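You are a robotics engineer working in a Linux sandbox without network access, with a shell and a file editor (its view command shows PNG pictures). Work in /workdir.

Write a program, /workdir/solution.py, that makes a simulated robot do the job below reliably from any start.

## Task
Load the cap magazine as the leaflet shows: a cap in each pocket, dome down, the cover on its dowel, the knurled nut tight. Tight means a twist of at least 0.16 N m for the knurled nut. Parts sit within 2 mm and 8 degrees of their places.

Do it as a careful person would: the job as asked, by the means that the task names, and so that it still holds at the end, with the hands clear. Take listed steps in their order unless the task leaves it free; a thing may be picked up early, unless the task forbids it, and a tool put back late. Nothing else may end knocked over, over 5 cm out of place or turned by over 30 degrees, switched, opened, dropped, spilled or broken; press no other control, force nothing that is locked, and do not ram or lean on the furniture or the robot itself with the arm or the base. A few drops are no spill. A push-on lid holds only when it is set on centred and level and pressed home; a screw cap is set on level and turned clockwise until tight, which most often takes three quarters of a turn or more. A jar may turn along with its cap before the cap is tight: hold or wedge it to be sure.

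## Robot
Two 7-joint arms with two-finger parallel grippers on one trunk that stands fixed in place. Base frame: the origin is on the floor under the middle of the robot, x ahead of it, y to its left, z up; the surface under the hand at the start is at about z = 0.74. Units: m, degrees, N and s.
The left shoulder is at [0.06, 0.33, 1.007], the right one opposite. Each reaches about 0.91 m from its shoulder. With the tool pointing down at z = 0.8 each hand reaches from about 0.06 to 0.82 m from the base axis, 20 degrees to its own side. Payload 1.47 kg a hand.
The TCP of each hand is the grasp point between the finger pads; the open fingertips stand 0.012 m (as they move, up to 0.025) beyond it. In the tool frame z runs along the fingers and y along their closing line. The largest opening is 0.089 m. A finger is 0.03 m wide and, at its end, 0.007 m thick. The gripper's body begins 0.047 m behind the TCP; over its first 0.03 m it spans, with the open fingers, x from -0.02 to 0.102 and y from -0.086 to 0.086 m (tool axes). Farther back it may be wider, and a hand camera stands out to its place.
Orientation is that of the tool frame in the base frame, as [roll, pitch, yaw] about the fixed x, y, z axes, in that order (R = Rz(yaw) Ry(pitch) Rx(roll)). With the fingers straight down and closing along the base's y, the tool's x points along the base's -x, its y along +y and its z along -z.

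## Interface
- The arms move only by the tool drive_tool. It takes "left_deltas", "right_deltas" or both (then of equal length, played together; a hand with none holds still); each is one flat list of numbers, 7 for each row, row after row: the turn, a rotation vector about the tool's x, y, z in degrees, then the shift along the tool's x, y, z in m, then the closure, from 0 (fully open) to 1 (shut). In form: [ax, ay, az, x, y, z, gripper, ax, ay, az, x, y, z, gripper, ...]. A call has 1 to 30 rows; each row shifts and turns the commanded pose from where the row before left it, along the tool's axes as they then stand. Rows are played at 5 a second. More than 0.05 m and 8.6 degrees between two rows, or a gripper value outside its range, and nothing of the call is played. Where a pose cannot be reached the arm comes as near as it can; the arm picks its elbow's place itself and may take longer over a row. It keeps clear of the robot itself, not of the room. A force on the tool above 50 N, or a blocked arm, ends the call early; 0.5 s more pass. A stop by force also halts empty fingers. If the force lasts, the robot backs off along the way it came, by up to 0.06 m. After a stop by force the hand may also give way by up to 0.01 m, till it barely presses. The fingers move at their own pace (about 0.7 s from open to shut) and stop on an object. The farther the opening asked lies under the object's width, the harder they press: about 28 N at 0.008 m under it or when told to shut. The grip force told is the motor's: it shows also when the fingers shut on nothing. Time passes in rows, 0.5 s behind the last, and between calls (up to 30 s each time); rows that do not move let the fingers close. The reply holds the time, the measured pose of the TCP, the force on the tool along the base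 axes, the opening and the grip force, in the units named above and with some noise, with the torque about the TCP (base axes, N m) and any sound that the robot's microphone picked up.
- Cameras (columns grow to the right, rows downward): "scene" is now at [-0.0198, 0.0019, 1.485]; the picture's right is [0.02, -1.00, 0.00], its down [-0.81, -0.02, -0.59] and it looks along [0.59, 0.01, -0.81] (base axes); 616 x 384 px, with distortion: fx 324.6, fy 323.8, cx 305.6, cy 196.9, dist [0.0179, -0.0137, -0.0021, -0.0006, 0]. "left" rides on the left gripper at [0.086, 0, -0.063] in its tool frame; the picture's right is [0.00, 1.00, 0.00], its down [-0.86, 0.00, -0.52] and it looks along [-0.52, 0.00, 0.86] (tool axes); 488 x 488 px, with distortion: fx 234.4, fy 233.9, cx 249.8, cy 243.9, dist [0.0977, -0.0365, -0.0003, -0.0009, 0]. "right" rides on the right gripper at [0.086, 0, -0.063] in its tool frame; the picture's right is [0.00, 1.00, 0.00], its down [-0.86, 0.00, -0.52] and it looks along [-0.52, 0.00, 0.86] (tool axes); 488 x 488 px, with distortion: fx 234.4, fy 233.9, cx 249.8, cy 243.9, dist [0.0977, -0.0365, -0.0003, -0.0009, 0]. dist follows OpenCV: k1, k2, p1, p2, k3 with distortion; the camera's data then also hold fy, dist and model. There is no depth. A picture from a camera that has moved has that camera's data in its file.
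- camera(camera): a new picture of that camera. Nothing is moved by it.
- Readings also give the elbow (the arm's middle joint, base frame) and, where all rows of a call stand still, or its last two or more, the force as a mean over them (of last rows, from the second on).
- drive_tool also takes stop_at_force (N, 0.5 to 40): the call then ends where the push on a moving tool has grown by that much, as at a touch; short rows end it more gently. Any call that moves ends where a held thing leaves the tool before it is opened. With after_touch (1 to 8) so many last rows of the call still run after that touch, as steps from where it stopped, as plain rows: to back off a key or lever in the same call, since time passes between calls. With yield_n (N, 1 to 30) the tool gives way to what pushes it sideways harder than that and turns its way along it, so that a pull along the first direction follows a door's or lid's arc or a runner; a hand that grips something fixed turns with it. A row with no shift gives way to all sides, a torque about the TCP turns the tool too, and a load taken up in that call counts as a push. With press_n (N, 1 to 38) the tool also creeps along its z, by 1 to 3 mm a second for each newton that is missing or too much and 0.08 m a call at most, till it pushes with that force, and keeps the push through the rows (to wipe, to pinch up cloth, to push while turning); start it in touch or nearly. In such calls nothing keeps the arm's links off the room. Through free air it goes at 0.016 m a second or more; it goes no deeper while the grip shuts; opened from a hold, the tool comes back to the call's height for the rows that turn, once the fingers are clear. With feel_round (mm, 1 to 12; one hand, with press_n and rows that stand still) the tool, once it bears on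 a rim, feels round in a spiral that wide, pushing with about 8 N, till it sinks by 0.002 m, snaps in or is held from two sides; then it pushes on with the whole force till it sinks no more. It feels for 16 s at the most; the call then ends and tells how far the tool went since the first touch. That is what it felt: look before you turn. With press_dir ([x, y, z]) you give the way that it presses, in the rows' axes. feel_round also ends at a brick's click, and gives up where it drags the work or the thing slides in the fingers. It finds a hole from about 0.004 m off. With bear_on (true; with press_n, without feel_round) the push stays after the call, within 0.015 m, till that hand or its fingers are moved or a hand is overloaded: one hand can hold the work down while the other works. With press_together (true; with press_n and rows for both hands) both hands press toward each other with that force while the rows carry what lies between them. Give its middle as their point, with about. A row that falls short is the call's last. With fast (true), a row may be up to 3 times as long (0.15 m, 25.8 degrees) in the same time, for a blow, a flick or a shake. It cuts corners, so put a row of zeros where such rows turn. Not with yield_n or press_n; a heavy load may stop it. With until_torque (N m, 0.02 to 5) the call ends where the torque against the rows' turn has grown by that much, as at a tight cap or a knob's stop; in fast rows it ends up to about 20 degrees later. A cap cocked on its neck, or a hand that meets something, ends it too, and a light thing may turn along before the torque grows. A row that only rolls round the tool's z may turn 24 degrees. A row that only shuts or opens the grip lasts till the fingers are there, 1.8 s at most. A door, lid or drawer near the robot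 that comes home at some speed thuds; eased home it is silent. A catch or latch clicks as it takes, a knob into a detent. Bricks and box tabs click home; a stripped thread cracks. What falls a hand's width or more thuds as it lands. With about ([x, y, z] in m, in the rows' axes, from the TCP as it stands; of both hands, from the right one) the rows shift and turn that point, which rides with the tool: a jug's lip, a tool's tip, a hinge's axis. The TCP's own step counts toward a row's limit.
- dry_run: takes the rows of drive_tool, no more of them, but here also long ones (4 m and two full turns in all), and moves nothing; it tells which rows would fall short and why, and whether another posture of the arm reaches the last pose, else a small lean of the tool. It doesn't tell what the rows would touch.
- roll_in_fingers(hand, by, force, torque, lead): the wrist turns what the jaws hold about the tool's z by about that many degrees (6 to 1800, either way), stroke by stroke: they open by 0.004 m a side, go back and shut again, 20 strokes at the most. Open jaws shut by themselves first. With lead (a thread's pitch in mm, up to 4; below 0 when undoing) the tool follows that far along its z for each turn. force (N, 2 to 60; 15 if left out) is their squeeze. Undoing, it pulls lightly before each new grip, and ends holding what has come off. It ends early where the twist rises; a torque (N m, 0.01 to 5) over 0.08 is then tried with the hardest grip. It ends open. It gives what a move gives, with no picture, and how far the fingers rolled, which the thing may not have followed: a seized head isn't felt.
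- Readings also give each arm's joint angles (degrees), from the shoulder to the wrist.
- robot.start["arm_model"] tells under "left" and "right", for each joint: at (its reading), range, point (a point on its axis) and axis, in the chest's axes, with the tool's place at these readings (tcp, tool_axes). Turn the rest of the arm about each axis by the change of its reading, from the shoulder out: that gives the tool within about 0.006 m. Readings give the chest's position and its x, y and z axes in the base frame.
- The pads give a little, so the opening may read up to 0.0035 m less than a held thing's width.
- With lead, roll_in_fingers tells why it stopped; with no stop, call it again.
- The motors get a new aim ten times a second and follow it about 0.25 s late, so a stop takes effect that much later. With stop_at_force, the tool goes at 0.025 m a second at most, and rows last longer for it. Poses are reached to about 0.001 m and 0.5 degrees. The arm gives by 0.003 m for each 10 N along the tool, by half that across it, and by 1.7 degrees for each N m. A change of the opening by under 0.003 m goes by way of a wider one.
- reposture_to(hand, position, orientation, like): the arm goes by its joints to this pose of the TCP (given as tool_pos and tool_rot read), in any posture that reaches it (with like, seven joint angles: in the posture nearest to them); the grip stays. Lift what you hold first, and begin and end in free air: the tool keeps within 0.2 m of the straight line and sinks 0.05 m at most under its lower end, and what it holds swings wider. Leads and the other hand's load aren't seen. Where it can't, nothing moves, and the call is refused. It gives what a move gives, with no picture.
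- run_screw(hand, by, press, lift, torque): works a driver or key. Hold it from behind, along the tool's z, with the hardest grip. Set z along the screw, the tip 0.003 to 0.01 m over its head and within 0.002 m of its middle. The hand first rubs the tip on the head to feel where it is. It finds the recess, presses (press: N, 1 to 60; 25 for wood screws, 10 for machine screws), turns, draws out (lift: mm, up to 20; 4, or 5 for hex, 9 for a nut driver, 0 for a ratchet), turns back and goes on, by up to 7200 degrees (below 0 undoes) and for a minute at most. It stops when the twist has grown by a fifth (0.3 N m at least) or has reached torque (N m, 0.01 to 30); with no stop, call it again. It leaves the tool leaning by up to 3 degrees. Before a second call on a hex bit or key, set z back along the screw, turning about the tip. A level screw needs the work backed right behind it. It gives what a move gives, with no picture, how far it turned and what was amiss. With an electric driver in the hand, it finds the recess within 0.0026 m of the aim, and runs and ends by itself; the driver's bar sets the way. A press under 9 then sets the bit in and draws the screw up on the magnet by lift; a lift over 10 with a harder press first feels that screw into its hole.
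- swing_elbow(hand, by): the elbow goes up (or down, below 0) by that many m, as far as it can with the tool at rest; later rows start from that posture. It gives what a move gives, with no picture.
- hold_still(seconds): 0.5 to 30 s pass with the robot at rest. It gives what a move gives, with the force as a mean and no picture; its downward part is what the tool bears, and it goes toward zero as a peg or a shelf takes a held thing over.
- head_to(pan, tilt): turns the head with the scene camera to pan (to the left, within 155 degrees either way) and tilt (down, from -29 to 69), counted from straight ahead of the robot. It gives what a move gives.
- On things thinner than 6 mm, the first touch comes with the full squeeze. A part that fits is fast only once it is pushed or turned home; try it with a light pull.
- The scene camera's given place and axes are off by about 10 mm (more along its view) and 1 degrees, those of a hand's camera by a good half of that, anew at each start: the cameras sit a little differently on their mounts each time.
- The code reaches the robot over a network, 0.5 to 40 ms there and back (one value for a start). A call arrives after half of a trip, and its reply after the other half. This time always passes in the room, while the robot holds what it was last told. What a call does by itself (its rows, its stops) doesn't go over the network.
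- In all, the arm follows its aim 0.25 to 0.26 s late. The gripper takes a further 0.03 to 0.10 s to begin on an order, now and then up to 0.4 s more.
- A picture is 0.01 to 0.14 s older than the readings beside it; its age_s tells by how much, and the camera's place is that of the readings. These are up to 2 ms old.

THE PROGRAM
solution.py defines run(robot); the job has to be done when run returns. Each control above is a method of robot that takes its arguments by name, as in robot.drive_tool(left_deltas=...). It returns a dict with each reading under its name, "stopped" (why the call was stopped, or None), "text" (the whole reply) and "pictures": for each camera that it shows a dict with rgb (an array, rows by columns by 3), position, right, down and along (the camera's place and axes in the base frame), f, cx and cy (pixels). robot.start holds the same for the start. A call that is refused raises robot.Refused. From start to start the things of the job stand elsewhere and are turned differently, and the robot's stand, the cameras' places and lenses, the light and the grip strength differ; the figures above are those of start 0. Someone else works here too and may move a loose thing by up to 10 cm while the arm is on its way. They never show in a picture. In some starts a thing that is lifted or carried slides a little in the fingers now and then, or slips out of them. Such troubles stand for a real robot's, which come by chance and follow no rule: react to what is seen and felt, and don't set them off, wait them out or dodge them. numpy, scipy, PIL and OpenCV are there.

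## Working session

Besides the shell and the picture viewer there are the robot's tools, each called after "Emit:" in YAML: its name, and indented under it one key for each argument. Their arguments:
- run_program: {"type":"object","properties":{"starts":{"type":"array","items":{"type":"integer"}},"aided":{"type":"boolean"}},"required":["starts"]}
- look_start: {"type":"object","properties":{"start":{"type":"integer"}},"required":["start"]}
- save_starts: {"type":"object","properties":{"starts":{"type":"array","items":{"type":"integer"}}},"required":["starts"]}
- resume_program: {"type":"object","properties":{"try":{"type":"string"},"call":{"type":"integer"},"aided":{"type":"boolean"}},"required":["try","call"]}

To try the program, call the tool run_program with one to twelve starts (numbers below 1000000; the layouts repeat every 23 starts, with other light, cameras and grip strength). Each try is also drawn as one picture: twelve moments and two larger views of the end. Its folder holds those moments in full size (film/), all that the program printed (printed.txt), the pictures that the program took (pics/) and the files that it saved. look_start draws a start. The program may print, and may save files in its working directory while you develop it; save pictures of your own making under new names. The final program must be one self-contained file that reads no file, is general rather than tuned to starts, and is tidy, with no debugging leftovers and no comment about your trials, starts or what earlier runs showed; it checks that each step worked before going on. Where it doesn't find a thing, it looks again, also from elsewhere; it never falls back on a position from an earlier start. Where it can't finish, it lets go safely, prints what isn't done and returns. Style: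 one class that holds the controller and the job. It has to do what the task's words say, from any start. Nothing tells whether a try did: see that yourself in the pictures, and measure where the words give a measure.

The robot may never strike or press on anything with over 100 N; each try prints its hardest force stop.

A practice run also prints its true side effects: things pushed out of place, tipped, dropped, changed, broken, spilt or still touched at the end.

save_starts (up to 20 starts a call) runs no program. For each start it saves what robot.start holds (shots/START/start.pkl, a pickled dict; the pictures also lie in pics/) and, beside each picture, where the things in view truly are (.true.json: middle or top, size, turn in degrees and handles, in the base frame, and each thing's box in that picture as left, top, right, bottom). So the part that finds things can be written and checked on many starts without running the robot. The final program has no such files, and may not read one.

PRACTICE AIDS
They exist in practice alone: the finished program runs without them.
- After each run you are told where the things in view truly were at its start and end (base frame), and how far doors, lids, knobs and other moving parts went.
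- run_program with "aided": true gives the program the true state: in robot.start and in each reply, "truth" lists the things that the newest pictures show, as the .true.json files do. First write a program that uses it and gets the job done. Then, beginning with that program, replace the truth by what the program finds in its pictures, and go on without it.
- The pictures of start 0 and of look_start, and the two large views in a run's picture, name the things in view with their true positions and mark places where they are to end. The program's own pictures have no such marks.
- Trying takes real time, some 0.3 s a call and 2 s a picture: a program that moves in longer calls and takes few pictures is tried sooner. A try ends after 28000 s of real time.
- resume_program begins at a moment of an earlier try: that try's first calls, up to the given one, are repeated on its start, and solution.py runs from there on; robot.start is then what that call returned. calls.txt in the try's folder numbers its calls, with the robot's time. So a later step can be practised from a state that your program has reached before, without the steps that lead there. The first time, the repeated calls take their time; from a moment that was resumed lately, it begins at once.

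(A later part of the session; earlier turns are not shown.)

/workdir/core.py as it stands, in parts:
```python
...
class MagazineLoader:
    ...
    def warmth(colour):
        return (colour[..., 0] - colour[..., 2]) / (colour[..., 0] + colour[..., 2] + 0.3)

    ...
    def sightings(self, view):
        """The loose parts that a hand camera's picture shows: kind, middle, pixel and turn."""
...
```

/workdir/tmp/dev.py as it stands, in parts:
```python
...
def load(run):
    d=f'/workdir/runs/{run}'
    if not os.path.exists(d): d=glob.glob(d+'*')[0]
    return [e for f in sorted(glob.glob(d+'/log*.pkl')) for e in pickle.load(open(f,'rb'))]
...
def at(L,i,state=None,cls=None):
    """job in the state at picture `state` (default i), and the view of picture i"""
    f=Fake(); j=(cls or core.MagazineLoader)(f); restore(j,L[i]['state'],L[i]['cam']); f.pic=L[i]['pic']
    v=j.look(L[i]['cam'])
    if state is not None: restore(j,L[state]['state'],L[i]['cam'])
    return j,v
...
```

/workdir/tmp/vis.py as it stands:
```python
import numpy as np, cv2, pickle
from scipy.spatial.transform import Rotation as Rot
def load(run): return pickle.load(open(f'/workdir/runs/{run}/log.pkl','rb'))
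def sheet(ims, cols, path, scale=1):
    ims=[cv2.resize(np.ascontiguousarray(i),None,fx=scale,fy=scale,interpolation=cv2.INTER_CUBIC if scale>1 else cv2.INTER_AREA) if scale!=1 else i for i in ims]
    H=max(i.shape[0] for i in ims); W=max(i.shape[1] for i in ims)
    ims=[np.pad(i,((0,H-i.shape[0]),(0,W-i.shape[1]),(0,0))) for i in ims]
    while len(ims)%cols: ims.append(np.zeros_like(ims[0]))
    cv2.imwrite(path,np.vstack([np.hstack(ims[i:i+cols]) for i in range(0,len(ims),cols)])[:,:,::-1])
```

Emit:
run_program:
  starts: [0,14,4,3,9,12]
  aided: true

```text
start 0: the program ran to its end; ended at 219 s after 131 calls; force stops 0; side effects: none; picture: runs/019_start0/film.png
truly, at the start (base frame, m): blue rotor middle [0.369, 0.114, 0.755], turned -70.0 degrees; clear cover middle [0.525, 0.392, 0.748], turned -71.0 degrees; domed copper cap middle [0.346, -0.231, 0.751], turned 30.0 degrees; domed copper cap middle [0.613, -0.398, 0.751], turned 72.0 degrees; domed copper cap middle [0.422, -0.237, 0.751], turned -102.0 degrees; domed copper cap middle [0.724, -0.133, 0.751], turned 107.0 degrees; domed copper cap middle [0.582, 0.125, 0.751], turned 38.0 degrees; domed copper cap middle [0.438, -0.023, 0.751], turned 162.0 degrees; domed copper cap middle [0.66, -0.267, 0.751], turned -2.0 degrees; domed copper cap middle [0.393, -0.134, 0.751], turned -1.0 degrees; knurled nut middle [0.756, 0.016, 0.749], turned -54.0 degrees
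truly, at the end (base frame, m): blue rotor middle [0.575, 0.0, 0.789], turned -90.0 degrees; clear cover middle [0.525, 0.392, 0.748], turned -71.0 degrees; domed copper cap middle [0.346, -0.231, 0.751], turned 30.0 degrees; domed copper cap middle [0.613, -0.398, 0.751], turned 72.0 degrees; domed copper cap middle [0.422, -0.237, 0.751], turned -102.0 degrees; domed copper cap middle [0.724, -0.133, 0.751], turned 107.0 degrees; domed copper cap middle [0.592, -0.034, 0.792], turned 12.0 degrees; domed copper cap middle [0.438, -0.023, 0.751], turned 162.0 degrees; domed copper cap middle [0.66, -0.267, 0.751], turned -2.0 degrees; domed copper cap middle [0.393, -0.134, 0.751], turned -1.0 degrees; knurled nut middle [0.756, 0.016, 0.749], turned -54.0 degrees; leaflet middle [0.921, 0.024, 0.873], turned -91.0 degrees
le "solution.py", line 1397, in advance
    self.inspect(doubtful[0])
    ~~~~~~~~~~~~^^^^^^^^^^^^^
  File "solution.py", line 944, in inspect
    if np.linalg.norm(change[:3, 3]) < 0.015 and turned > 0.98 and self.sits(place, views):
                                                                   ~~~~~~~~~^^^^^^^^^^^^^^
  File "solution.py", line 1563, in sits
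    self.note('CLAIMED' * (ok and caller == 'inspect'), 'sits' if ok else 'NOT SEATED', place, *self.fitted())
              ~~~~~~~~~~^~~~~~~~~~~~~~~~~~~~~~~~~~~~~~
TypeError: can't multiply sequence by non-int of type 'numpy.bool'

real 281 pics 43

start 14: the program ran to its end; ended at 250 s after 151 calls; force stops 0; side effects: none; picture: runs/019_start14/film.png
truly, at the start (base frame, m): blue rotor middle [0.602, 0.09, 0.755], turned -118.0 degrees; clear cover middle [0.656, 0.381, 0.748], turned 140.0 degrees; domed copper cap middle [0.66, -0.316, 0.751], turned 9.0 degrees; domed copper cap middle [0.454, -0.016, 0.751], turned -171.0 degrees; domed copper cap middle [0.768, -0.218, 0.751], turned 149.0 degrees; domed copper cap middle [0.733, -0.122, 0.751], turned 131.0 degrees; domed copper cap middle [0.673, -0.209, 0.751], turned -10.0 degrees; domed copper cap middle [0.378, -0.194, 0.751], turned 104.0 degrees; domed copper cap middle [0.751, -0.065, 0.751], turned 151.0 degrees; domed copper cap middle [0.742, -0.416, 0.751], turned 178.0 degrees; knurled nut middle [0.446, -0.162, 0.749], turned -142.0 degrees
truly, at the end (base frame, m): blue rotor middle [0.575, -0.1, 0.789], turned 90.0 degrees; clear cover middle [0.656, 0.381, 0.748], turned 140.0 degrees; domed copper cap middle [0.66, -0.316, 0.751], turned 9.0 degrees; domed copper cap middle [0.454, -0.016, 0.751], turned -171.0 degrees; domed copper cap middle [0.768, -0.218, 0.751], turned 149.0 degrees; domed copper cap middle [0.733, -0.122, 0.751], turned 131.0 degrees; domed copper cap middle [0.673, -0.209, 0.751], turned -10.0 degrees; domed copper cap middle [0.378, -0.194, 0.751], turned 104.0 degrees; domed copper cap middle [0.61, -0.083, 0.792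], turned 118.0 degrees; domed copper cap middle [0.742, -0.416, 0.751], turned 178.0 degrees; knurled nut middle [0.446, -0.162, 0.749], turned -142.0 degrees; leaflet middle [0.915, -0.198, 0.873], turned -85.0 degrees
le "solution.py", line 1397, in advance
    self.inspect(doubtful[0])
    ~~~~~~~~~~~~^^^^^^^^^^^^^
  File "solution.py", line 944, in inspect
    if np.linalg.norm(change[:3, 3]) < 0.015 and turned > 0.98 and self.sits(place, views):
                                                                   ~~~~~~~~~^^^^^^^^^^^^^^
  File "solution.py", line 1563, in sits
    self.note('CLAIMED' * (ok and caller == 'inspect'), 'sits' if ok else 'NOT SEATED', place, *self.fitted())
              ~~~~~~~~~~^~~~~~~~~~~~~~~~~~~~~~~~~~~~~~
TypeError: can't multiply sequence by non-int of type 'numpy.bool'

real 276 pics 50

start 4: the program ran to its end; ended at 399 s after 204 calls; force stops 0; side effects: none; picture: runs/019_start4/film.png
truly, at the start (base frame, m): blue rotor middle [0.566, 0.213, 0.755], turned -77.0 degrees; clear cover middle [0.692, 0.388, 0.748], turned 144.0 degrees; domed copper cap middle [0.45, 0.136, 0.751], turned -119.0 degrees; domed copper cap middle [0.647, -0.276, 0.751], turned 98.0 degrees; domed copper cap middle [0.379, -0.165, 0.751], turned 9.0 degrees; domed copper cap middle [0.457, 0.017, 0.751], turned 95.0 degrees; domed copper cap middle [0.714, -0.061, 0.751], turned -20.0 degrees; domed copper cap middle [0.524, -0.384, 0.751], turned -10.0 degrees; domed copper cap middle [0.704, -0.012, 0.751], turned 83.0 degrees; domed copper cap middle [0.676, -0.332, 0.751], turned 167.0 degrees; knurled nut middle [0.667, -0.151, 0.749], turned 67.0 degrees
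truly, at the end (base frame, m): blue rotor middle [0.575, 0.05, 0.789], turned 90.0 degrees; clear cover middle [0.692, 0.388, 0.748], turned 144.0 degrees; domed copper cap middle [0.45, 0.136, 0.751], turned -119.0 degrees; domed copper cap middle [0.647, -0.276, 0.751], turned 98.0 degrees; domed copper cap middle [0.379, -0.165, 0.751], turned 9.0 degrees; domed copper cap middle [0.457, 0.017, 0.751], turned 95.0 degrees; domed copper cap middle [0.588, 0.086, 0.792], turned -14.0 degrees; domed copper cap middle [0.524, -0.384, 0.751], turned -10.0 degrees; domed copper cap middle [0.719, 0.002, 0.748], turned 132.0 degrees; domed copper cap middle [0.676, -0.332, 0.751], turned 167.0 degrees; knurled nut middle [0.667, -0.151, 0.749], turned 67.0 degrees; leaflet middle [0.886, -0.046, 0.873], turned -82.0 degrees
le "solution.py", line 1397, in advance
    self.inspect(doubtful[0])
    ~~~~~~~~~~~~^^^^^^^^^^^^^
  File "solution.py", line 944, in inspect
    if np.linalg.norm(change[:3, 3]) < 0.015 and turned > 0.98 and self.sits(place, views):
                                                                   ~~~~~~~~~^^^^^^^^^^^^^^
  File "solution.py", line 1563, in sits
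    self.note('CLAIMED' * (ok and caller == 'inspect'), 'sits' if ok else 'NOT SEATED', place, *self.fitted())
              ~~~~~~~~~~^~~~~~~~~~~~~~~~~~~~~~~~~~~~~~
TypeError: can't multiply sequence by non-int of type 'numpy.bool'

real 458 pics 71

start 3: the program ran to its end; ended at 1097 s after 631 calls; force stops 0; side effects: none; picture: runs/019_start3/film.png
truly, at the start (base frame, m): blue rotor middle [0.503, 0.221, 0.755], turned -111.0 degrees; clear cover middle [0.643, 0.384, 0.748], turned 10.0 degrees; domed copper cap middle [0.669, 0.263, 0.751], turned 5.0 degrees; domed copper cap middle [0.419, -0.227, 0.751], turned 24.0 degrees; domed copper cap middle [0.53, -0.166, 0.751], turned 63.0 degrees; domed copper cap middle [0.511, 0.071, 0.751], turned 118.0 degrees; domed copper cap middle [0.665, -0.329, 0.751], turned -51.0 degrees; domed copper cap middle [0.785, 0.004, 0.751], turned -3.0 degrees; domed copper cap middle [0.644, 0.183, 0.751], turned 158.0 degrees; domed copper cap middle [0.666, -0.152, 0.751], turned -52.0 degrees; knurled nut middle [0.75, 0.211, 0.749], turned -60.0 degrees
truly, at the end (base frame, m): blue rotor middle [0.625, 0.05, 0.789], turned 90.0 degrees; clear cover middle [0.635, 0.05, 0.812], turned -90.0 degrees; domed copper cap middle [0.589, 0.035, 0.785], turned -162.0 degrees; domed copper cap middle [0.661, 0.065, 0.785], turned 7.0 degrees; domed copper cap middle [0.64, 0.014, 0.785], turned 148.0 degrees; domed copper cap middle [0.61, 0.014, 0.785], turned -59.0 degrees; domed copper cap middle [0.64, 0.086, 0.786], turned 4.0 degrees; domed copper cap middle [0.61, 0.086, 0.785], turned 22.0 degrees; domed copper cap middle [0.661, 0.035, 0.785], turned 12.0 degrees; knurled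 nut middle [0.625, 0.05, 0.829], turned 154.0 degrees
real 1296 pics 151

start 9: the program ran to its end; ended at 368 s after 218 calls; force stops 0; side effects: none; picture: runs/019_start9/film.png
truly, at the start (base frame, m): blue rotor middle [0.516, 0.122, 0.755], turned -14.0 degrees; clear cover middle [0.509, 0.286, 0.748], turned 81.0 degrees; domed copper cap middle [0.671, 0.089, 0.751], turned -161.0 degrees; domed copper cap middle [0.747, -0.115, 0.751], turned -167.0 degrees; domed copper cap middle [0.415, -0.293, 0.751], turned -101.0 degrees; domed copper cap middle [0.453, -0.078, 0.751], turned 22.0 degrees; domed copper cap middle [0.492, -0.252, 0.751], turned -28.0 degrees; domed copper cap middle [0.775, -0.23, 0.751], turned 148.0 degrees; domed copper cap middle [0.728, -0.253, 0.751], turned 82.0 degrees; domed copper cap middle [0.464, -0.141, 0.751], turned 165.0 degrees; knurled nut middle [0.491, 0.007, 0.749], turned 140.0 degrees
truly, at the end (base frame, m): blue rotor middle [0.625, -0.05, 0.789], turned -90.0 degrees; clear cover middle [0.509, 0.286, 0.748], turned 81.0 degrees; domed copper cap middle [0.661, -0.034, 0.785], turned 170.0 degrees; domed copper cap middle [0.64, -0.085, 0.785], turned -160.0 degrees; domed copper cap middle [0.415, -0.293, 0.751], turned -101.0 degrees; domed copper cap middle [0.453, -0.078, 0.751], turned 22.0 degrees; domed copper cap middle [0.492, -0.252, 0.751], turned -28.0 degrees; domed copper cap middle [0.589, -0.033, 0.792], turned 130.0 degrees; domed copper cap middle [0.728, -0.253, 0.751], turned 82.0 degrees; domed copper cap middle [0.464, -0.141, 0.751], turned 165.0 degrees; knurled nut middle [0.491, 0.007, 0.749], turned 140.0 degrees; leaflet middle [0.914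, -0.055, 0.873], turned -93.0 degrees
le "solution.py", line 1397, in advance
    self.inspect(doubtful[0])
    ~~~~~~~~~~~~^^^^^^^^^^^^^
  File "solution.py", line 944, in inspect
    if np.linalg.norm(change[:3, 3]) < 0.015 and turned > 0.98 and self.sits(place, views):
                                                                   ~~~~~~~~~^^^^^^^^^^^^^^
  File "solution.py", line 1563, in sits
    self.note('CLAIMED' * (ok and caller == 'inspect'), 'sits' if ok else 'NOT SEATED', place, *self.fitted())
              ~~~~~~~~~~^~~~~~~~~~~~~~~~~~~~~~~~~~~~~~
TypeError: can't multiply sequence by non-int of type 'numpy.bool'

real 384 pics 63

start 12: the program ran to its end; ended at 419 s after 251 calls; force stops 0; side effects: none; picture: runs/019_start12/film.png
truly, at the start (base frame, m): blue rotor middle [0.486, 0.277, 0.755], turned -20.0 degrees; clear cover middle [0.662, 0.313, 0.748], turned -176.0 degrees; domed copper cap middle [0.727, -0.235, 0.751], turned -34.0 degrees; domed copper cap middle [0.476, 0.116, 0.751], turned 178.0 degrees; domed copper cap middle [0.52, -0.143, 0.751], turned -140.0 degrees; domed copper cap middle [0.763, -0.118, 0.751], turned 165.0 degrees; domed copper cap middle [0.655, -0.256, 0.751], turned -76.0 degrees; domed copper cap middle [0.728, 0.214, 0.751], turned -153.0 degrees; domed copper cap middle [0.694, -0.09, 0.751], turned -117.0 degrees; domed copper cap middle [0.536, -0.041, 0.751], turned 121.0 degrees; knurled nut middle [0.768, 0.06, 0.749], turned 29.0 degrees
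truly, at the end (base frame, m): blue rotor middle [0.625, 0.1, 0.789], turned 90.0 degrees; clear cover middle [0.662, 0.313, 0.748], turned -176.0 degrees; domed copper cap middle [0.727, -0.235, 0.751], turned -34.0 degrees; domed copper cap middle [0.708, 0.075, 0.76], turned 117.0 degrees; domed copper cap middle [0.52, -0.143, 0.751], turned -140.0 degrees; domed copper cap middle [0.634, -0.029, 0.748], turned -133.0 degrees; domed copper cap middle [0.655, -0.256, 0.751], turned -76.0 degrees; domed copper cap middle [0.639, 0.136, 0.786], turned -146.0 degrees; domed copper cap middle [0.64, 0.064, 0.785], turned -102.0 degrees; domed copper cap middle [0.661, 0.117, 0.792], turned 76.0 degrees; knurled nut middle [0.768, 0.06, 0.749], turned 29.0 degrees; leaflet middle [0.93, 0.184, 0.873], turned -89.0 degrees
le "solution.py", line 1397, in advance
    self.inspect(doubtful[0])
    ~~~~~~~~~~~~^^^^^^^^^^^^^
  File "solution.py", line 944, in inspect
    if np.linalg.norm(change[:3, 3]) < 0.015 and turned > 0.98 and self.sits(place, views):
                                                                   ~~~~~~~~~^^^^^^^^^^^^^^
  File "solution.py", line 1563, in sits
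    self.note('CLAIMED' * (ok and caller == 'inspect'), 'sits' if ok else 'NOT SEATED', place, *self.fitted())
              ~~~~~~~~~~^~~~~~~~~~~~~~~~~~~~~~~~~~~~~~
TypeError: can't multiply sequence by non-int of type 'numpy.bool'

real 469 pics 76
```

```bash
cd /workdir; sed -i "s/'CLAIMED' \* (ok and caller == 'inspect')/'CLAIMED' * bool(ok and caller == 'inspect')/" tail.py; grep -v " hold \| put_in \| sits [0-9]\|calib" runs/019_start3/notes.txt | cut -c1-220; for s in 0 14 4 9 12; do echo == $s; grep -v " hold \| put_in \| sits [0-9]\|calib\|^ \|things\|tray\|Error\|Traceback" runs/019_start$s/notes.txt | cut -c1-200 | grep "orient\|pockets\|FAILED\|rotor"; done
```

```text
50 23 90.2 tray (array([ 0.613, -0.182]), array([0.051, 0.088])) leaflet (array([0.846, 0.142]), np.float64(4.0), np.float64(0.214))
50 23 90.2 things 11 [('rotor', 0.503, 0.222), ('cap', 0.67, 0.263), ('cap', 0.787, 0.003), ('cap', 0.645, 0.182), ('cap', 0.513, 0.068), ('cap', 0.529, -0.168), ('nut', 0.752, 0.211), ('cap', 0.666, -0.154), ('cap', 0.6
50 23 90.2 plan rotor#1(503.1 222.3 752.4 lean 0 to 0 turn -21) left [-30.   0.   0.] at [ 0.    -0.    19.772] span 0.028 play 0.012 -> rotor [0.625 0.05 ] cost 0.9 cpu 0.3
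61 25 106.8 DROPPED ON PURPOSE rotor [-26.08   38.245 110.287]
63 25 108.9 PUT FAILED rotor [-26.08   38.245  76.687] 0.0001
66 26 112.8 update new ['rotor#12(582.1 133.1 762.5 lean 0 to 0 turn 0 ?)'] gone []
74 30 126.9 orient rotor#12(580.7 135.2 774.6 lean 28 to 114 turn -24 ?) 0.79
74 30 126.9 plan rotor#12(580.7 135.2 774.6 lean 28 to 114 turn -24) left [114. -12.  16.] at [-4.5   -0.    22.522] span 0.028 play 0.012 -> rotor [0.625 0.05 ] cost 2.2 cpu 0.0
77 31 135.7 measure 1 rotor#12(580.8 135.2 774.4 lean 28 to 115 turn -24) 0.8
80 32 138.7 measure 1 rotor#12(581.0 134.9 774.4 lean 28 to 115 turn -24) 0.78
80 32 138.7 measure 2 rotor#12(580.9 135.0 774.4 lean 28 to 115 turn -24) 0.78
92 33 158.8 reply drive_tool stopped in row 21 (left hand): the force on the tool changed by as much as was asked; the commanded pose now l {} 10
93 33 168.8 reply drive_tool stopped in row 2 (left hand): it sank and bears again, or is held from two sides; the commanded pose is now th {'the left tool went since the first touch': [-0.0002, 0.0005, -0.0109]} 
97 34 172.9  sits rotor [ 0.149  0.17  -0.303 14.283] 0.9
102 36 182.2 pockets 0:- z-8.6 m0.54 | 1:- z-0.8 m0.27 | 2:- z-7.7 m0.54 | 3:- z2.3 m0.21 | 4:- z-8.3 m0.53 | 5:- z-1.1 m0.24 | 6:- z-9.3 m0.48 | 7:- z-8.4 m0.57
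102 36 182.2 plan cap#2(669.1 266.6 752.5 lean 0 to 0 turn 0) left [0. 0. 0.] at [ 0.    -0.    23.241] span 0.016 play 0.012 -> 1 [0.64  0.087] cost 1.0 cpu 0.4
112 38 197.2 DROPPED ON PURPOSE cap [18.828 73.83  75.457]
114 38 199.2 PUT FAILED 1 [ 4.577 37.363 39.256] 0.0
117 39 202.9 update new ['cap#13(672.9 169.6 752.5 lean 0 to 0 turn 0 ?)', 'cap#14(634.9 204.3 752.5 lean 0 to 0 turn 0 ?)'] gone ['cap#4(642.2 181.2 752.5 lean 0 to 0 turn 0)']
125 43 216.2 orient cap#13(673.4 170.6 748.5 lean 90 to -69 turn 21 ?) 0.93
131 46 230.7 orient cap#14(635.5 204.3 748.4 lean 90 to 114 turn 24 ?) 0.96
135 48 242.3 pockets 0:- z-8.9 m0.56 | 1:- z-1.2 m0.35 | 2:- z-8.3 m0.54 | 3:- z2.5 m0.19 | 4:- z-8.0 m0.40 | 5:- z-1.3 m0.24 | 6:- z-9.4 m0.49 | 7:- z-8.9 m0.57
135 48 242.3 plan cap#3(787.3 3.3 752.5 lean 0 to 0 turn 0) left [-30.  22.  22.] at [-8.     0.    25.991] span 0.016 play 0.012 -> 1 [0.64  0.087] cost 4.0 cpu 0.4
156 52 266.2 plan cap#5(508.7 71.9 752.5 lean 0 to 0 turn 0) left [-45.   0.   0.] at [ 0.    -0.    23.241] span 0.016 play 0.012 -> 0 [0.661 0.066] cost 1.0 cpu 0.6
168 54 281.9 DROPPED ON PURPOSE cap [ 24.942 -10.972  92.728]
170 54 283.9 PUT FAILED 0 [-11.312 -26.243  56.228] 0.0
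173 55 287.8 update new ['cap#15(649.3 39.5 800.5 lean 0 to 0 turn 0 ?)'] gone []
181 59 302.4 orient cap#15(650.1 39.0 800.1 lean 0 to 0 turn 33 ?) 0.74
185 61 315.1 pockets 0:- z-8.7 m0.54 | 1:+ z0.4 m0.73 | 2:- z-1.1 m0.12 | 3:- z2.8 m0.21 | 4:- z-4.4 m0.29 | 5:- z-0.7 m0.23 | 6:- z-9.3 m0.48 | 7:- z-8.8 m0.47
185 61 315.1 plan cap#15(651.8 43.1 800.1 lean 0 to 0 turn 33) left [-15.   0.  -0.] at [ 0.     0.    23.241] span 0.016 play 0.012 -> 0 [0.661 0.066] cost 2.1 cpu 0.4
201 63 332.6 reply drive_tool stopped in row 5 (left hand): the held thing left the tool; the commanded pose is now the measured one {} 25
201 63 332.6 PUT FAILED 0 [-12.712 -25.91   37.322] 0.0
204 64 336.1 update new ['cap#16(647.1 38.9 800.5 lean 0 to 0 turn 0 ?)'] gone []
212 68 348.8 orient cap#16(648.0 38.2 800.1 lean 0 to 0 turn 7 ?) 0.8
216 70 361.4 pockets 0:- z-9.1 m0.55 | 1:+ z0.4 m0.77 | 2:- z-0.2 m0.11 | 3:- z2.5 m0.19 | 4:- z-4.3 m0.29 | 5:- z-1.2 m0.27 | 6:- z-9.1 m0.45 | 7:- z-8.6 m0.50
216 70 361.4 plan cap#16(649.0 42.0 800.1 lean 0 to 0 turn 7) left [-15.  12.  12.] at [-4.5   -0.    25.491] span 0.016 play 0.012 -> 6 [0.64  0.014] cost 2.8 cpu 0.5
240 74 387.0 plan cap#6(528.5 -168.3 752.5 lean 0 to 0 turn 0) left [0. 0. 0.] at [ 0.    -0.    23.241] span 0.016 play 0.012 -> 0 [0.661 0.066] cost 1.6 cpu 0.5
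265 78 413.9 plan cap#8(666.5 -154.0 752.5 lean 0 to 0 turn 0) left [ 0. 55. 55.] at [-13.5    -0.     24.241] span 0.016 play 0.012 -> 7 [0.661 0.036] cost 7.2 cpu 0.3
291 82 443.9 plan cap#9(666.8 -330.8 752.5 lean 0 to 0 turn 0) right [0. 0. 0.] at [ 0.    -0.    23.241] span 0.016 play 0.012 -> 5 [0.61  0.014] cost 1.4 cpu 0.4
313 86 476.7 plan cap#10(416.0 -228.5 752.5 lean 0 to 0 turn 0) right [15.  0.  0.] at [ 0.    -0.    23.241] span 0.016 play 0.012 -> 3 [0.588 0.065] cost 1.0 cpu 0.4
325 88 493.4 reply drive_tool stopped in row 8 (right hand): the held thing left the tool; the commanded pose is now the measured one {} 
325 88 493.4 PUT FAILED 3 [-107.577 -183.624    6.464] 0.0
328 89 496.9 update new ['cap#17(456.1 -167.0 752.5 lean 0 to 0 turn 0 ?)'] gone []
336 93 510.1 orient cap#17(455.6 -167.5 748.5 lean 90 to 49 turn -41 ?) 0.98
343 95 529.2 pockets 0:+ z0.1 m0.71 | 1:+ z0.0 m0.72 | 2:- z-0.1 m0.10 | 3:- z3.0 m0.21 | 4:- z-4.1 m0.29 | 5:+ z0.3 m0.77 | 6:+ z0.1 m0.72 | 7:+ z-0.1 m0.71
343 95 529.2 plan cap#13(673.4 170.6 748.5 lean 90 to -69 turn 21) left [-69.   0.  -0.] at [ 0.    -0.    18.991] span 0.016 play 0.012 -> bench [0.56 0.2 ] cost 1.3 cpu 0.1
345 96 531.7 measure 1 cap#13(673.2 170.7 748.4 lean 90 to -69 turn 21) 1.0
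348 97 534.6 measure 1 cap#13(672.7 171.4 748.4 lean 90 to -69 turn 21) 1.0
348 97 534.6 measure 2 cap#13(672.9 171.1 748.5 lean 90 to -69 turn 21) 1.0
363 97 551.7 put_down cap#13(570.7 197.7 748.5 lean 90 to -14 turn 76)
363 97 551.7 plan cap#13(570.7 197.7 748.5 lean 90 to -14 turn 76) left [-14. -25.  65.] at [-0.5   -0.    24.741] span 0.016 play 0.012 -> bench [0.52 0.2 ] cost 3.0 cpu 0.1
366 98 554.8 measure 1 cap#13(570.3 197.5 748.3 lean 90 to -14 turn 76) 1.0
369 99 557.7 measure 1 cap#13(569.3 197.4 748.3 lean 90 to -13 turn 77) 1.0
369 99 557.7 measure 2 cap#13(569.7 197.5 748.2 lean 90 to -14 turn 76) 1.0
385 99 578.3 put_down cap#13(520.1 198.4 752.5 lean 0 to 0 turn -64)
385 99 578.3 plan cap#13(520.1 198.4 752.5 lean 0 to 0 turn -64) left [-15.   0.   0.] at [ 0.    -0.    23.241] span 0.016 play 0.012 -> 4 [0.588 0.035] cost 1.0 cpu 0.5
408 103 605.2 plan cap#14(634.0 205.8 748.4 lean 90 to 114 turn 24) left [114. -25.  65.] at [-0.5    0.    24.991] span 0.016 play 0.012 -> bench [0.6 0.2] cost 3.3 cpu 0.1
411 104 612.8 measure 1 cap#14(635.6 203.9 748.3 lean 90 to 112 turn 22) 1.0
414 105 616.0 measure 1 cap#14(635.9 203.1 748.1 lean 90 to 112 turn 22) 1.0
414 105 616.0 measure 2 cap#14(635.9 203.3 748.1 lean 90 to 112 turn 22) 1.0
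430 105 638.5 put_down cap#14(599.5 200.4 752.5 lean 0 to 0 turn 165)
430 105 638.5 plan cap#14(599.5 200.4 752.5 lean 0 to 0 turn 165) left [-15.   0.   0.] at [ 0.    -0.    23.241] span 0.016 play 0.012 -> 2 [0.61  0.087] cost 1.0 cpu 0.4
450 109 661.8 plan cap#17(455.6 -167.5 748.5 lean 90 to 49 turn -41) left [ 49. -25.  65.] at [-0.5   -0.    24.741] span 0.016 play 0.012 -> bench [ 0.4  -0.12] cost 3.1 cpu 0.1
453 110 666.6 measure 1 cap#17(455.5 -168.0 748.4 lean 90 to 48 turn -42) 1.0
456 111 669.5 measure 1 cap#17(454.6 -168.9 748.3 lean 90 to 48 turn -42) 1.0
456 111 669.5 measure 2 cap#17(455.0 -168.6 748.3 lean 90 to 48 turn -42) 0.99
464 112 681.5 update new ['cap#18(474.4 -156.1 752.5 lean 0 to 0 turn 0 ?)'] gone []
474 116 703.2 orient cap#18(474.3 -156.3 748.4 lean 90 to 62 turn -28 ?) 0.98
480 118 721.0 pockets 0:+ z0.9 m0.67 | 1:+ z0.9 m0.72 | 2:+ z0.8 m0.76 | 3:- z2.0 m0.21 | 4:+ z0.8 m0.76 | 5:+ z1.0 m0.80 | 6:+ z0.9 m0.75 | 7:+ z0.9 m0.70
480 118 721.0 plan cap#18(474.3 -156.3 748.4 lean 90 to 62 turn -28) left [ 62. -25.  65.] at [-0.5   -0.    24.991] span 0.016 play 0.012 -> bench [ 0.4  -0.12] cost 3.2 cpu 0.1
482 119 726.9 measure 1 cap#18(474.1 -156.7 748.3 lean 90 to 62 turn -28) 1.0
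485 120 729.8 measure 1 cap#18(473.6 -157.7 748.2 lean 90 to 61 turn -29) 1.0
485 120 729.8 measure 2 cap#18(473.8 -157.4 748.2 lean 90 to 61 turn -29) 1.0
495 120 744.5 put_down cap#18(398.7 -121.1 752.5 lean 0 to 0 turn 21)
495 120 744.5 plan cap#18(398.7 -121.1 752.5 lean 0 to 0 turn 21) left [-60.   0.   0.] at [ 0.    -0.    23.241] span 0.016 play 0.012 -> 3 [0.588 0.065] cost 1.0 cpu 0.4
523 126 783.2 pockets 0:+ z1.2 m0.65 | 1:+ z1.1 m0.74 | 2:+ z1.1 m0.78 | 3:+ z1.0 m0.81 | 4:+ z1.2 m0.76 | 5:+ z1.4 m0.75 | 6:+ z1.2 m0.77 | 7:+ z1.1 m0.74
523 126 783.2 plan cover#11(645.3 374.8 750.5 lean 0 to 0 turn 101) left [45.  0.  0.] at [ 0.    -0.    20.665] span 0.034 play 0.012 -> cover [0.625 0.05 ] cost 1.0 cpu 0.2
538 128 804.7 DROPPED ON PURPOSE cover [  1.057  -0.106 101.958]
540 128 806.7 PUT FAILED cover [ 1.057 -0.006 38.158] 0.0001
543 129 810.6 update new ['cover#19(625.0 50.8 818.5 lean 0 to 0 turn -0 ?)'] gone []
551 133 826.7 orient cover#19(625.4 50.5 813.6 lean 0 to 0 turn -0 ?) 0.85
551 133 826.7 CLAIMED sits cover [ 0.655  0.038  0.755 -1.549] 0.86
551 133 826.7 plan nut#7(750.0 214.7 750.5 lean 0 to 0 turn 0) left [-30.   0.   0.] at [ 0.    -0.    17.672] span 0.03 play 0.012 -> nut [0.625 0.05 ] cost 1.9 cpu 0.3
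564 135 843.2 DROPPED ON PURPOSE nut [45.086 61.261 84.465]
566 135 845.2 PUT FAILED nut [45.234 61.337 -3.536] 0.0
569 136 848.7 update new ['nut#20(674.0 118.7 760.5 lean 0 to 0 turn 0 ?)'] gone []
577 140 862.9 orient nut#20(673.1 117.4 760.8 lean 0 to 0 turn 1 ?) 0.89
577 140 862.9 plan nut#20(673.1 117.4 760.8 lean 0 to 0 turn 1) left [45.  0. -0.] at [ 0.    -0.    17.672] span 0.03 play 0.012 -> nut [0.625 0.05 ] cost 1.9 cpu 0.5
590 142 885.6 DROPPED ON PURPOSE nut [ 21.225  28.569 102.741]
592 142 887.6 PUT FAILED nut [21.271 28.446 14.741] 0.0001
595 143 891.1 update new ['nut#21(649.0 82.5 818.5 lean 0 to 0 turn 0 ?)'] gone []
603 147 903.4 orient nut#21(648.5 81.6 818.1 lean 0 to 0 turn 9 ?) 0.95
603 147 903.4 plan nut#21(648.5 81.6 818.1 lean 0 to 0 turn 9) left [45.  0.  0.] at [ 0.    -0.    17.672] span 0.03 play 0.012 -> nut [0.625 0.05 ] cost 1.8 cpu 0.3
623 150 992.3 reply roll_in_fingers  {'fingers rolled': 1080.0, 'strokes': 7} 
624 150 1052.9 reply roll_in_fingers  {'fingers rolled': 900.0, 'strokes': 6} 
625 150 1086.0 reply roll_in_fingers the twist at the wrist rose to the torque asked for {'fingers rolled': 183.0, 'strokes': 4} 
629 151 1090.3  sits nut [-0.046  0.333 -0.027 -0.003] 0.95
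== 0
50 23 88.9 plan rotor#10(370.1 113.7 752.6 lean 0 to 0 turn 22) left [-30.   0.   0.] at [ 0.    -0.    19.772] span 0.028 play 0.012 -> rotor [ 0.575 -0.   ] cost 0.9 cpu 0.4
61 25 104.8 DROPPED ON PURPOSE rotor [-100.84    55.95    58.575]
63 25 106.9 PUT FAILED rotor [-100.84    55.85    25.075] 0.0
66 26 110.3 update new ['rotor#12(474.0 58.8 752.6 lean 0 to 0 turn 0 ?)'] gone []
74 30 123.6 orient rotor#12(472.6 57.9 761.7 lean 11 to -163 turn -1 ?) 0.88
74 30 123.6 plan rotor#12(472.6 57.9 761.7 lean 11 to -163 turn -1) left [ 17.   0. -11.] at [ 4.    -0.    21.772] span 0.028 play 0.012 -> rotor [ 0.575 -0.   ] cost 1.1 cpu 0.1
76 31 129.4 measure 1 rotor#12(472.9 57.7 761.5 lean 11 to -145 turn -2) 0.73
79 32 132.4 measure 1 rotor#12(472.7 58.0 761.4 lean 11 to -146 turn -2) 0.57
79 32 132.4 measure 2 rotor#12(472.7 57.8 761.2 lean 11 to -146 turn -2) 0.66
100 34 173.4  sits rotor [ 0.312 -0.525 -0.21  -0.167] 0.81
105 36 181.2 pockets 0:- z0.5 m0.29 | 1:- z-1.7 m0.34 | 2:- z-1.2 m0.13 | 3:- z2.1 m0.21 | 4:- z-5.0 m0.29 | 5:- z-1.4 m0.29 | 6:- z-8.9 m0.48 | 7:- z-8.7 m0.55
120 38 200.8 PUT FAILED 1 [ -3.104 -73.718  56.226] 0.0
131 43 219.0 orient cap#13(592.3 -34.5 790.5 lean 39 to 43 turn 19 ?) 0.85
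== 14
50 23 88.2 plan rotor#1(602.4 90.1 752.4 lean 0 to 0 turn -28) left [-45.   0.   0.] at [ 0.    -0.    19.772] span 0.028 play 0.012 -> rotor [ 0.575 -0.1  ] cost 0.9 cpu 0.4
62 25 106.4 DROPPED ON PURPOSE rotor [ 4.821 30.78  88.649]
64 25 108.5 PUT FAILED rotor [ 4.221 30.48  55.449] 0.0
67 26 112.1 update new ['rotor#12(587.5 12.7 752.5 lean 0 to 0 turn 0 ?)'] gone []
75 30 125.7 orient rotor#12(587.6 11.7 760.5 lean 9 to 92 turn -18 ?) 0.85
75 30 125.7 plan rotor#12(587.6 11.7 760.5 lean 9 to 92 turn -18) left [92.  0.  9.] at [-4.    -0.    21.522] span 0.028 play 0.012 -> rotor [ 0.575 -0.1  ] cost 1.7 cpu 0.1
78 31 133.9 measure 1 rotor#12(587.4 11.7 760.4 lean 9 to 91 turn -18) 0.71
81 32 136.9 measure 1 rotor#12(587.5 11.5 760.2 lean 9 to 92 turn -17) 0.64
81 32 136.9 measure 2 rotor#12(587.5 11.5 760.2 lean 9 to 92 turn -17) 0.69
88 32 144.7 PUT FAILED rotor [ 13.271 109.517   6.313] 0.0
91 33 150.9 update new ['rotor#13(587.0 13.4 752.5 lean 0 to 0 turn 0 ?)'] gone []
99 37 162.7 orient rotor#13(587.0 14.8 760.1 lean 9 to 92 turn -17 ?) 0.86
99 37 162.7 plan rotor#13(587.0 14.8 760.1 lean 9 to 92 turn -17) left [92.  0.  9.] at [-3.5   -0.    21.522] span 0.028 play 0.012 -> rotor [ 0.575 -0.1  ] cost 1.6 cpu 0.1
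102 38 171.0 measure 1 rotor#13(587.0 14.6 760.0 lean 9 to 91 turn -18) 0.69
105 39 174.0 measure 1 rotor#13(587.2 14.7 760.0 lean 9 to 91 turn -17) 0.65
105 39 174.0 measure 2 rotor#13(587.1 14.6 760.0 lean 9 to 91 turn -17) 0.68
121 41 200.0  sits rotor [ 0.074 -0.104 -0.176  0.646] 0.92
127 43 216.7 pockets 0:- z-8.5 m0.54 | 1:- z1.9 m0.26 | 2:- z-1.1 m0.36 | 3:- z-8.6 m0.51 | 4:- z2.6 m0.21 | 5:- z-9.1 m0.57 | 6:- z-1.7 m0.33 | 7:- z-9.5 m0.55
140 45 234.0 PUT FAILED 6 [44.609 39.154 55.676] 0.0002
151 50 249.7 orient cap#14(609.8 -82.6 792.6 lean 45 to 116 turn -16 ?) 0.93
== 4
50 23 88.9 plan rotor#1(565.3 213.5 752.3 lean 0 to 0 turn 13) left [-15.   0.   0.] at [ 0.    -0.    19.772] span 0.028 play 0.012 -> rotor [0.574 0.05 ] cost 0.9 cpu 0.4
62 25 106.3 DROPPED ON PURPOSE rotor [-5.92  96.648 58.866]
64 25 108.3 PUT FAILED rotor [-5.82  96.748 25.266] 0.0
67 26 111.8 update new ['rotor#12(568.1 168.6 752.6 lean 0 to 0 turn 0 ?)'] gone []
75 30 124.1 orient rotor#12(568.2 168.4 759.7 lean 8 to 92 turn 2 ?) 0.92
75 30 124.1 plan rotor#12(568.2 168.4 759.7 lean 8 to 92 turn 2) left [-73.   0.  -8.] at [ 3.5   -0.    19.522] span 0.028 play 0.012 -> rotor [0.574 0.05 ] cost 1.1 cpu 0.1
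77 31 127.1 measure 1 rotor#12(571.3 161.3 759.6 lean 8 to 96 turn 1) 0.1
77 31 127.1 PICK FAILED rotor#12(568.2 168.4 759.7 lean 8 to 92 turn 2 ?) 0.0888
83 34 138.2 orient rotor#12(565.6 154.2 759.5 lean 14 to -110 turn -20 ?) 0.23
83 34 138.2 plan rotor#12(565.6 154.2 759.5 lean 14 to -110 turn -20) left [ 70.   0. -14.] at [ 4.5   -0.    22.272] span 0.028 play 0.012 -> rotor [0.574 0.05 ] cost 1.4 cpu 0.1
85 35 145.2 measure 1 rotor#12(569.1 170.0 759.5 lean 14 to -110 turn -1) 0.23
85 35 145.2 PICK FAILED rotor#12(565.6 154.2 759.5 lean 14 to -110 turn -20 ?) 0.0888
91 38 157.5 orient rotor#12(568.0 168.5 759.7 lean 8 to 92 turn 2 ?) 0.92
91 38 157.5 plan rotor#12(568.0 168.5 759.7 lean 8 to 92 turn 2) left [-103.    0.   -8.] at [ 3.5   -0.    19.522] span 0.028 play 0.012 -> rotor [0.574 0.05 ] cost 1.3 cpu 0.1
93 39 160.2 measure 1 rotor#12(566.3 154.5 759.7 lean 8 to 92 turn 23) 0.17
93 39 160.2 PICK FAILED rotor#12(568.0 168.5 759.7 lean 8 to 92 turn 2 ?) 0.0888
99 42 172.6 orient rotor#12(565.3 154.6 758.1 lean 15 to -105 turn -20 ?) 0.22
99 42 172.6 plan rotor#12(565.3 154.6 758.1 lean 15 to -105 turn -20) left [ 90.   0. -15.] at [ 4.    -0.    19.022] span 0.028 play 0.012 -> rotor [0.574 0.05 ] cost 1.6 cpu 0.1
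101 43 180.1 measure 1 rotor#12(569.1 171.2 758.1 lean 15 to -104 turn 2) 0.23
101 43 180.1 PICK FAILED rotor#12(565.3 154.6 758.1 lean 15 to -105 turn -20 ?) 0.0888
107 46 193.1 orient rotor#12(568.2 168.5 759.7 lean 8 to 92 turn 2 ?) 0.93
107 46 193.1 plan rotor#12(568.2 168.5 759.7 lean 8 to 92 turn 2) left [107.   0.   8.] at [-3.5   -0.    19.522] span 0.028 play 0.012 -> rotor [0.574 0.05 ] cost 1.7 cpu 0.1
110 47 201.4 measure 1 rotor#12(568.0 168.3 759.4 lean 8 to 93 turn 2) 0.89
113 48 204.3 measure 1 rotor#12(568.0 167.9 759.2 lean 8 to 93 turn 2) 0.73
113 48 204.3 measure 2 rotor#12(568.0 168.0 759.2 lean 8 to 93 turn 2) 0.83
134 50 261.7  sits rotor [-0.176  0.161 -0.172 -6.855] 0.97
139 52 271.9 pockets 0:- z-0.9 m0.38 | 1:- z-2.6 m0.34 | 2:- z-1.1 m0.12 | 3:- z1.1 m0.20 | 4:- z-2.3 m0.33 | 5:- z-2.2 m0.36 | 6:- z-9.5 m0.47 | 7:- z-9.0 m0.57
150 54 284.9 PUT FAILED 1 [114.721 -98.406  -7.496] 0.0003
161 59 301.4 orient cap#13(718.7 3.0 748.6 lean 90 to 42 turn -48 ?) 1.0
169 62 325.3 orient nut#14(667.3 -150.5 750.6 lean 0 to 0 turn -1 ?) 0.82
175 64 343.6 pockets 0:- z0.4 m0.29 | 1:- z-2.4 m0.38 | 2:- z-1.4 m0.12 | 3:- z1.7 m0.19 | 4:- z-4.5 m0.32 | 5:- z-2.2 m0.35 | 6:- z-10.0 m0.48 | 7:- z-8.7 m0.55
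191 66 373.2 PUT FAILED 6 [ 7.914 70.944 37.374] 0.0
204 71 398.8 orient cap#15(587.3 86.1 793.1 lean 31 to -172 turn -37 ?) 0.94
== 9
50 23 89.7 plan rotor#1(516.2 122.6 752.2 lean 0 to 0 turn 76) right [75.  0.  0.] at [ 0.    -0.    19.772] span 0.028 play 0.012 -> rotor [ 0.625 -0.05 ] cost 1.4 cpu 0.4
64 25 113.1 PUT FAILED rotor [-108.183  171.46    -1.552] 0.0002
67 26 117.0 update new ['rotor#12(516.7 121.5 752.3 lean 0 to 0 turn 0 ?)'] gone []
77 30 138.3 orient rotor#12(516.7 121.0 752.3 lean 0 to 0 turn 77 ?) 0.83
77 30 138.3 plan rotor#12(516.7 121.0 752.3 lean 0 to 0 turn 77) right [75.  0.  0.] at [ 0.    -0.    19.772] span 0.028 play 0.012 -> rotor [ 0.625 -0.05 ] cost 1.4 cpu 0.4
93 32 166.4 DROPPED ON PURPOSE rotor [-28.537  46.502 107.185]
95 32 168.5 PUT FAILED rotor [-28.363  46.599  73.684] 0.0004
98 33 172.4 update new ['rotor#13(552.3 84.3 752.3 lean 0 to 0 turn 0 ?)'] gone []
108 37 195.0 orient rotor#13(552.8 82.8 758.6 lean 7 to 97 turn 0 ?) 0.83
108 37 195.0 plan rotor#13(552.8 82.8 758.6 lean 7 to 97 turn 0) right [82.  0.  7.] at [-3.5   -0.    19.522] span 0.028 play 0.012 -> rotor [ 0.625 -0.05 ] cost 1.5 cpu 0.2
135 41 235.6  sits rotor [-0.162 -0.305 -0.206  9.849] 0.92
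140 43 242.9 pockets 0:- z-8.8 m0.54 | 1:- z0.2 m0.30 | 2:- z-2.2 m0.34 | 3:- z-3.8 m0.31 | 4:- z1.0 m0.21 | 5:- z-1.3 m0.13 | 6:- z-2.6 m0.37 | 7:- z-1.0 m0.33
155 45 268.8 PUT FAILED 1 [  2.726 -30.447  56.771] 0.0002
166 50 286.9 orient cap#14(661.1 -33.4 800.2 lean 24 to 88 turn -7 ?) 0.69
172 52 307.7 pockets 0:+CHANGED z0.4 m0.68 | 1:- z-9.0 m0.54 | 2:- z-1.8 m0.39 | 3:- z-5.0 m0.31 | 4:- z1.0 m0.18 | 5:- z-1.1 m0.16 | 6:- z-2.2 m0.32 | 7:- z0.8 m0.30
207 58 349.1 PUT FAILED 1 [-49.748 -28.383  39.153] 0.0
218 63 368.5 orient cap#15(588.4 -31.8 793.3 lean 32 to 90 turn -46 ?) 0.98
== 12
50 23 90.4 plan rotor#1(486.9 276.6 752.0 lean 0 to 0 turn 69) left [15.  0.  0.] at [ 0.    -0.    19.772] span 0.028 play 0.012 -> rotor [0.625 0.099] cost 0.9 cpu 0.3
61 25 107.6 DROPPED ON PURPOSE rotor [-32.906  43.314 107.45 ]
63 25 109.6 PUT FAILED rotor [-32.906  43.414  73.95 ] 0.0
66 26 113.5 update new ['rotor#12(548.2 206.8 752.0 lean 0 to 0 turn 0 ?)'] gone []
74 30 127.4 orient rotor#12(549.7 206.2 762.6 lean 12 to 118 turn -5 ?) 0.85
74 30 127.4 plan rotor#12(549.7 206.2 762.6 lean 12 to 118 turn -5) left [-62.   0. -12.] at [ 4.5   -0.    22.022] span 0.028 play 0.012 -> rotor [0.625 0.099] cost 1.1 cpu 0.1
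76 31 130.5 measure 1 rotor#12(552.1 203.0 762.6 lean 12 to 129 turn -12) 0.24
76 31 130.5 PICK FAILED rotor#12(549.7 206.2 762.6 lean 12 to 118 turn -5 ?) 0.0888
82 34 141.5 orient rotor#12(549.5 206.2 762.5 lean 12 to 118 turn -6 ?) 0.88
82 34 141.5 plan rotor#12(549.5 206.2 762.5 lean 12 to 118 turn -6) left [118.   0.  12.] at [-4.5   -0.    22.022] span 0.028 play 0.012 -> rotor [0.625 0.099] cost 1.7 cpu 0.1
85 35 150.2 measure 1 rotor#12(549.8 206.6 762.5 lean 12 to 118 turn -6) 0.84
88 36 153.2 measure 1 rotor#12(549.7 206.4 762.4 lean 12 to 117 turn -6) 0.72
88 36 153.2 measure 2 rotor#12(549.7 206.5 762.4 lean 12 to 117 turn -6) 0.79
104 38 177.1  sits rotor [ 0.048 -0.02  -0.341 -5.544] 0.88
109 40 187.0 pockets 0:- z0.8 m0.26 | 1:- z-1.8 m0.35 | 2:- z-7.6 m0.38 | 3:- z0.9 m0.18 | 4:- z-1.8 m0.15 | 5:- z-2.2 m0.31 | 6:- z-0.4 m0.24 | 7:- z-9.1 m0.57
146 46 236.7 PUT FAILED 6 [-1.741 -1.105 24.461] 0.0
157 51 255.1 orient cap#13(634.9 -30.0 748.0 lean 90 to -43 turn 47 ?) 0.92
164 53 276.4 pockets 0:- z-9.4 m0.56 | 1:+ z0.0 m0.68 | 2:- z-7.8 m0.36 | 3:- z0.6 m0.19 | 4:- z-1.0 m0.12 | 5:- z-2.1 m0.32 | 6:- z-0.3 m0.24 | 7:- z-9.6 m0.56
196 60 323.1 orient cap#14(519.7 -143.1 752.0 lean 0 to 0 turn 8 ?) 0.85
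212 62 350.4 PUT FAILED 0 [ 23.28  -53.077  43.617] 0.0001
223 67 370.0 orient cap#15(708.6 74.6 758.2 lean 90 to 27 turn 117 ?) 0.99
227 69 382.6 pockets 0:- z0.3 m0.27 | 1:+ z-0.2 m0.67 | 2:- z-8.4 m0.39 | 3:- z1.3 m0.14 | 4:- z-1.5 m0.13 | 5:- z-2.7 m0.33 | 6:+ z-0.5 m0.64 | 7:- z-9.8 m0.56
240 71 400.2 PUT FAILED 0 [ 1.97  -6.739 54.839] 0.0001
251 76 418.9 orient cap#16(660.8 117.2 792.3 lean 31 to 85 turn 29 ?) 0.9
```

```bash
cd /workdir/tmp; cat > r1.py <<'EOF'
from dev import *
L=load(sys.argv[1]); ims=[]
for i in map(int,sys.argv[2:]):
    j,v=at(L,i)
    colour = cv2.GaussianBlur(v.colour, (0, 0), 0.7); w=j.warmth(colour)
    blue = (w < -0.22) | (colour[..., 2] - colour[..., 0] > 0.55)
    im=v.rgb.copy(); c,_=cv2.findContours(blue.astype(np.uint8),cv2.RETR_LIST,cv2.CHAIN_APPROX_NONE); cv2.drawContours(im,c,-1,(255,0,0),1)
    print(i,L[i]['stack'],[(s.kind,(s.at*1000).round()) for s in j.sightings(v) if s.kind=='rotor'])
    ims.append(im)
sheet(ims,3,'/workdir/tmp/o.png',1.0)
EOF
python3 r1.py 019_start4 29 30 31 32 33 37
```

```text
29 ['advance', 'inspect', 'look_at'] [('rotor', array([567., 160., 753.]))]
30 ['transfer', 'pick', 'approach'] [('rotor', array([570., 162., 753.]))]
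31 ['advance', 'inspect', 'look_at'] [('rotor', array([572., 166., 753.]))]
32 ['advance', 'inspect', 'look_at'] [('rotor', array([569., 169., 753.]))]
33 ['advance', 'inspect', 'look_at'] [('rotor', array([568., 161., 753.]))]
37 ['advance', 'inspect', 'look_at'] [('rotor', array([568., 162., 753.]))]
```

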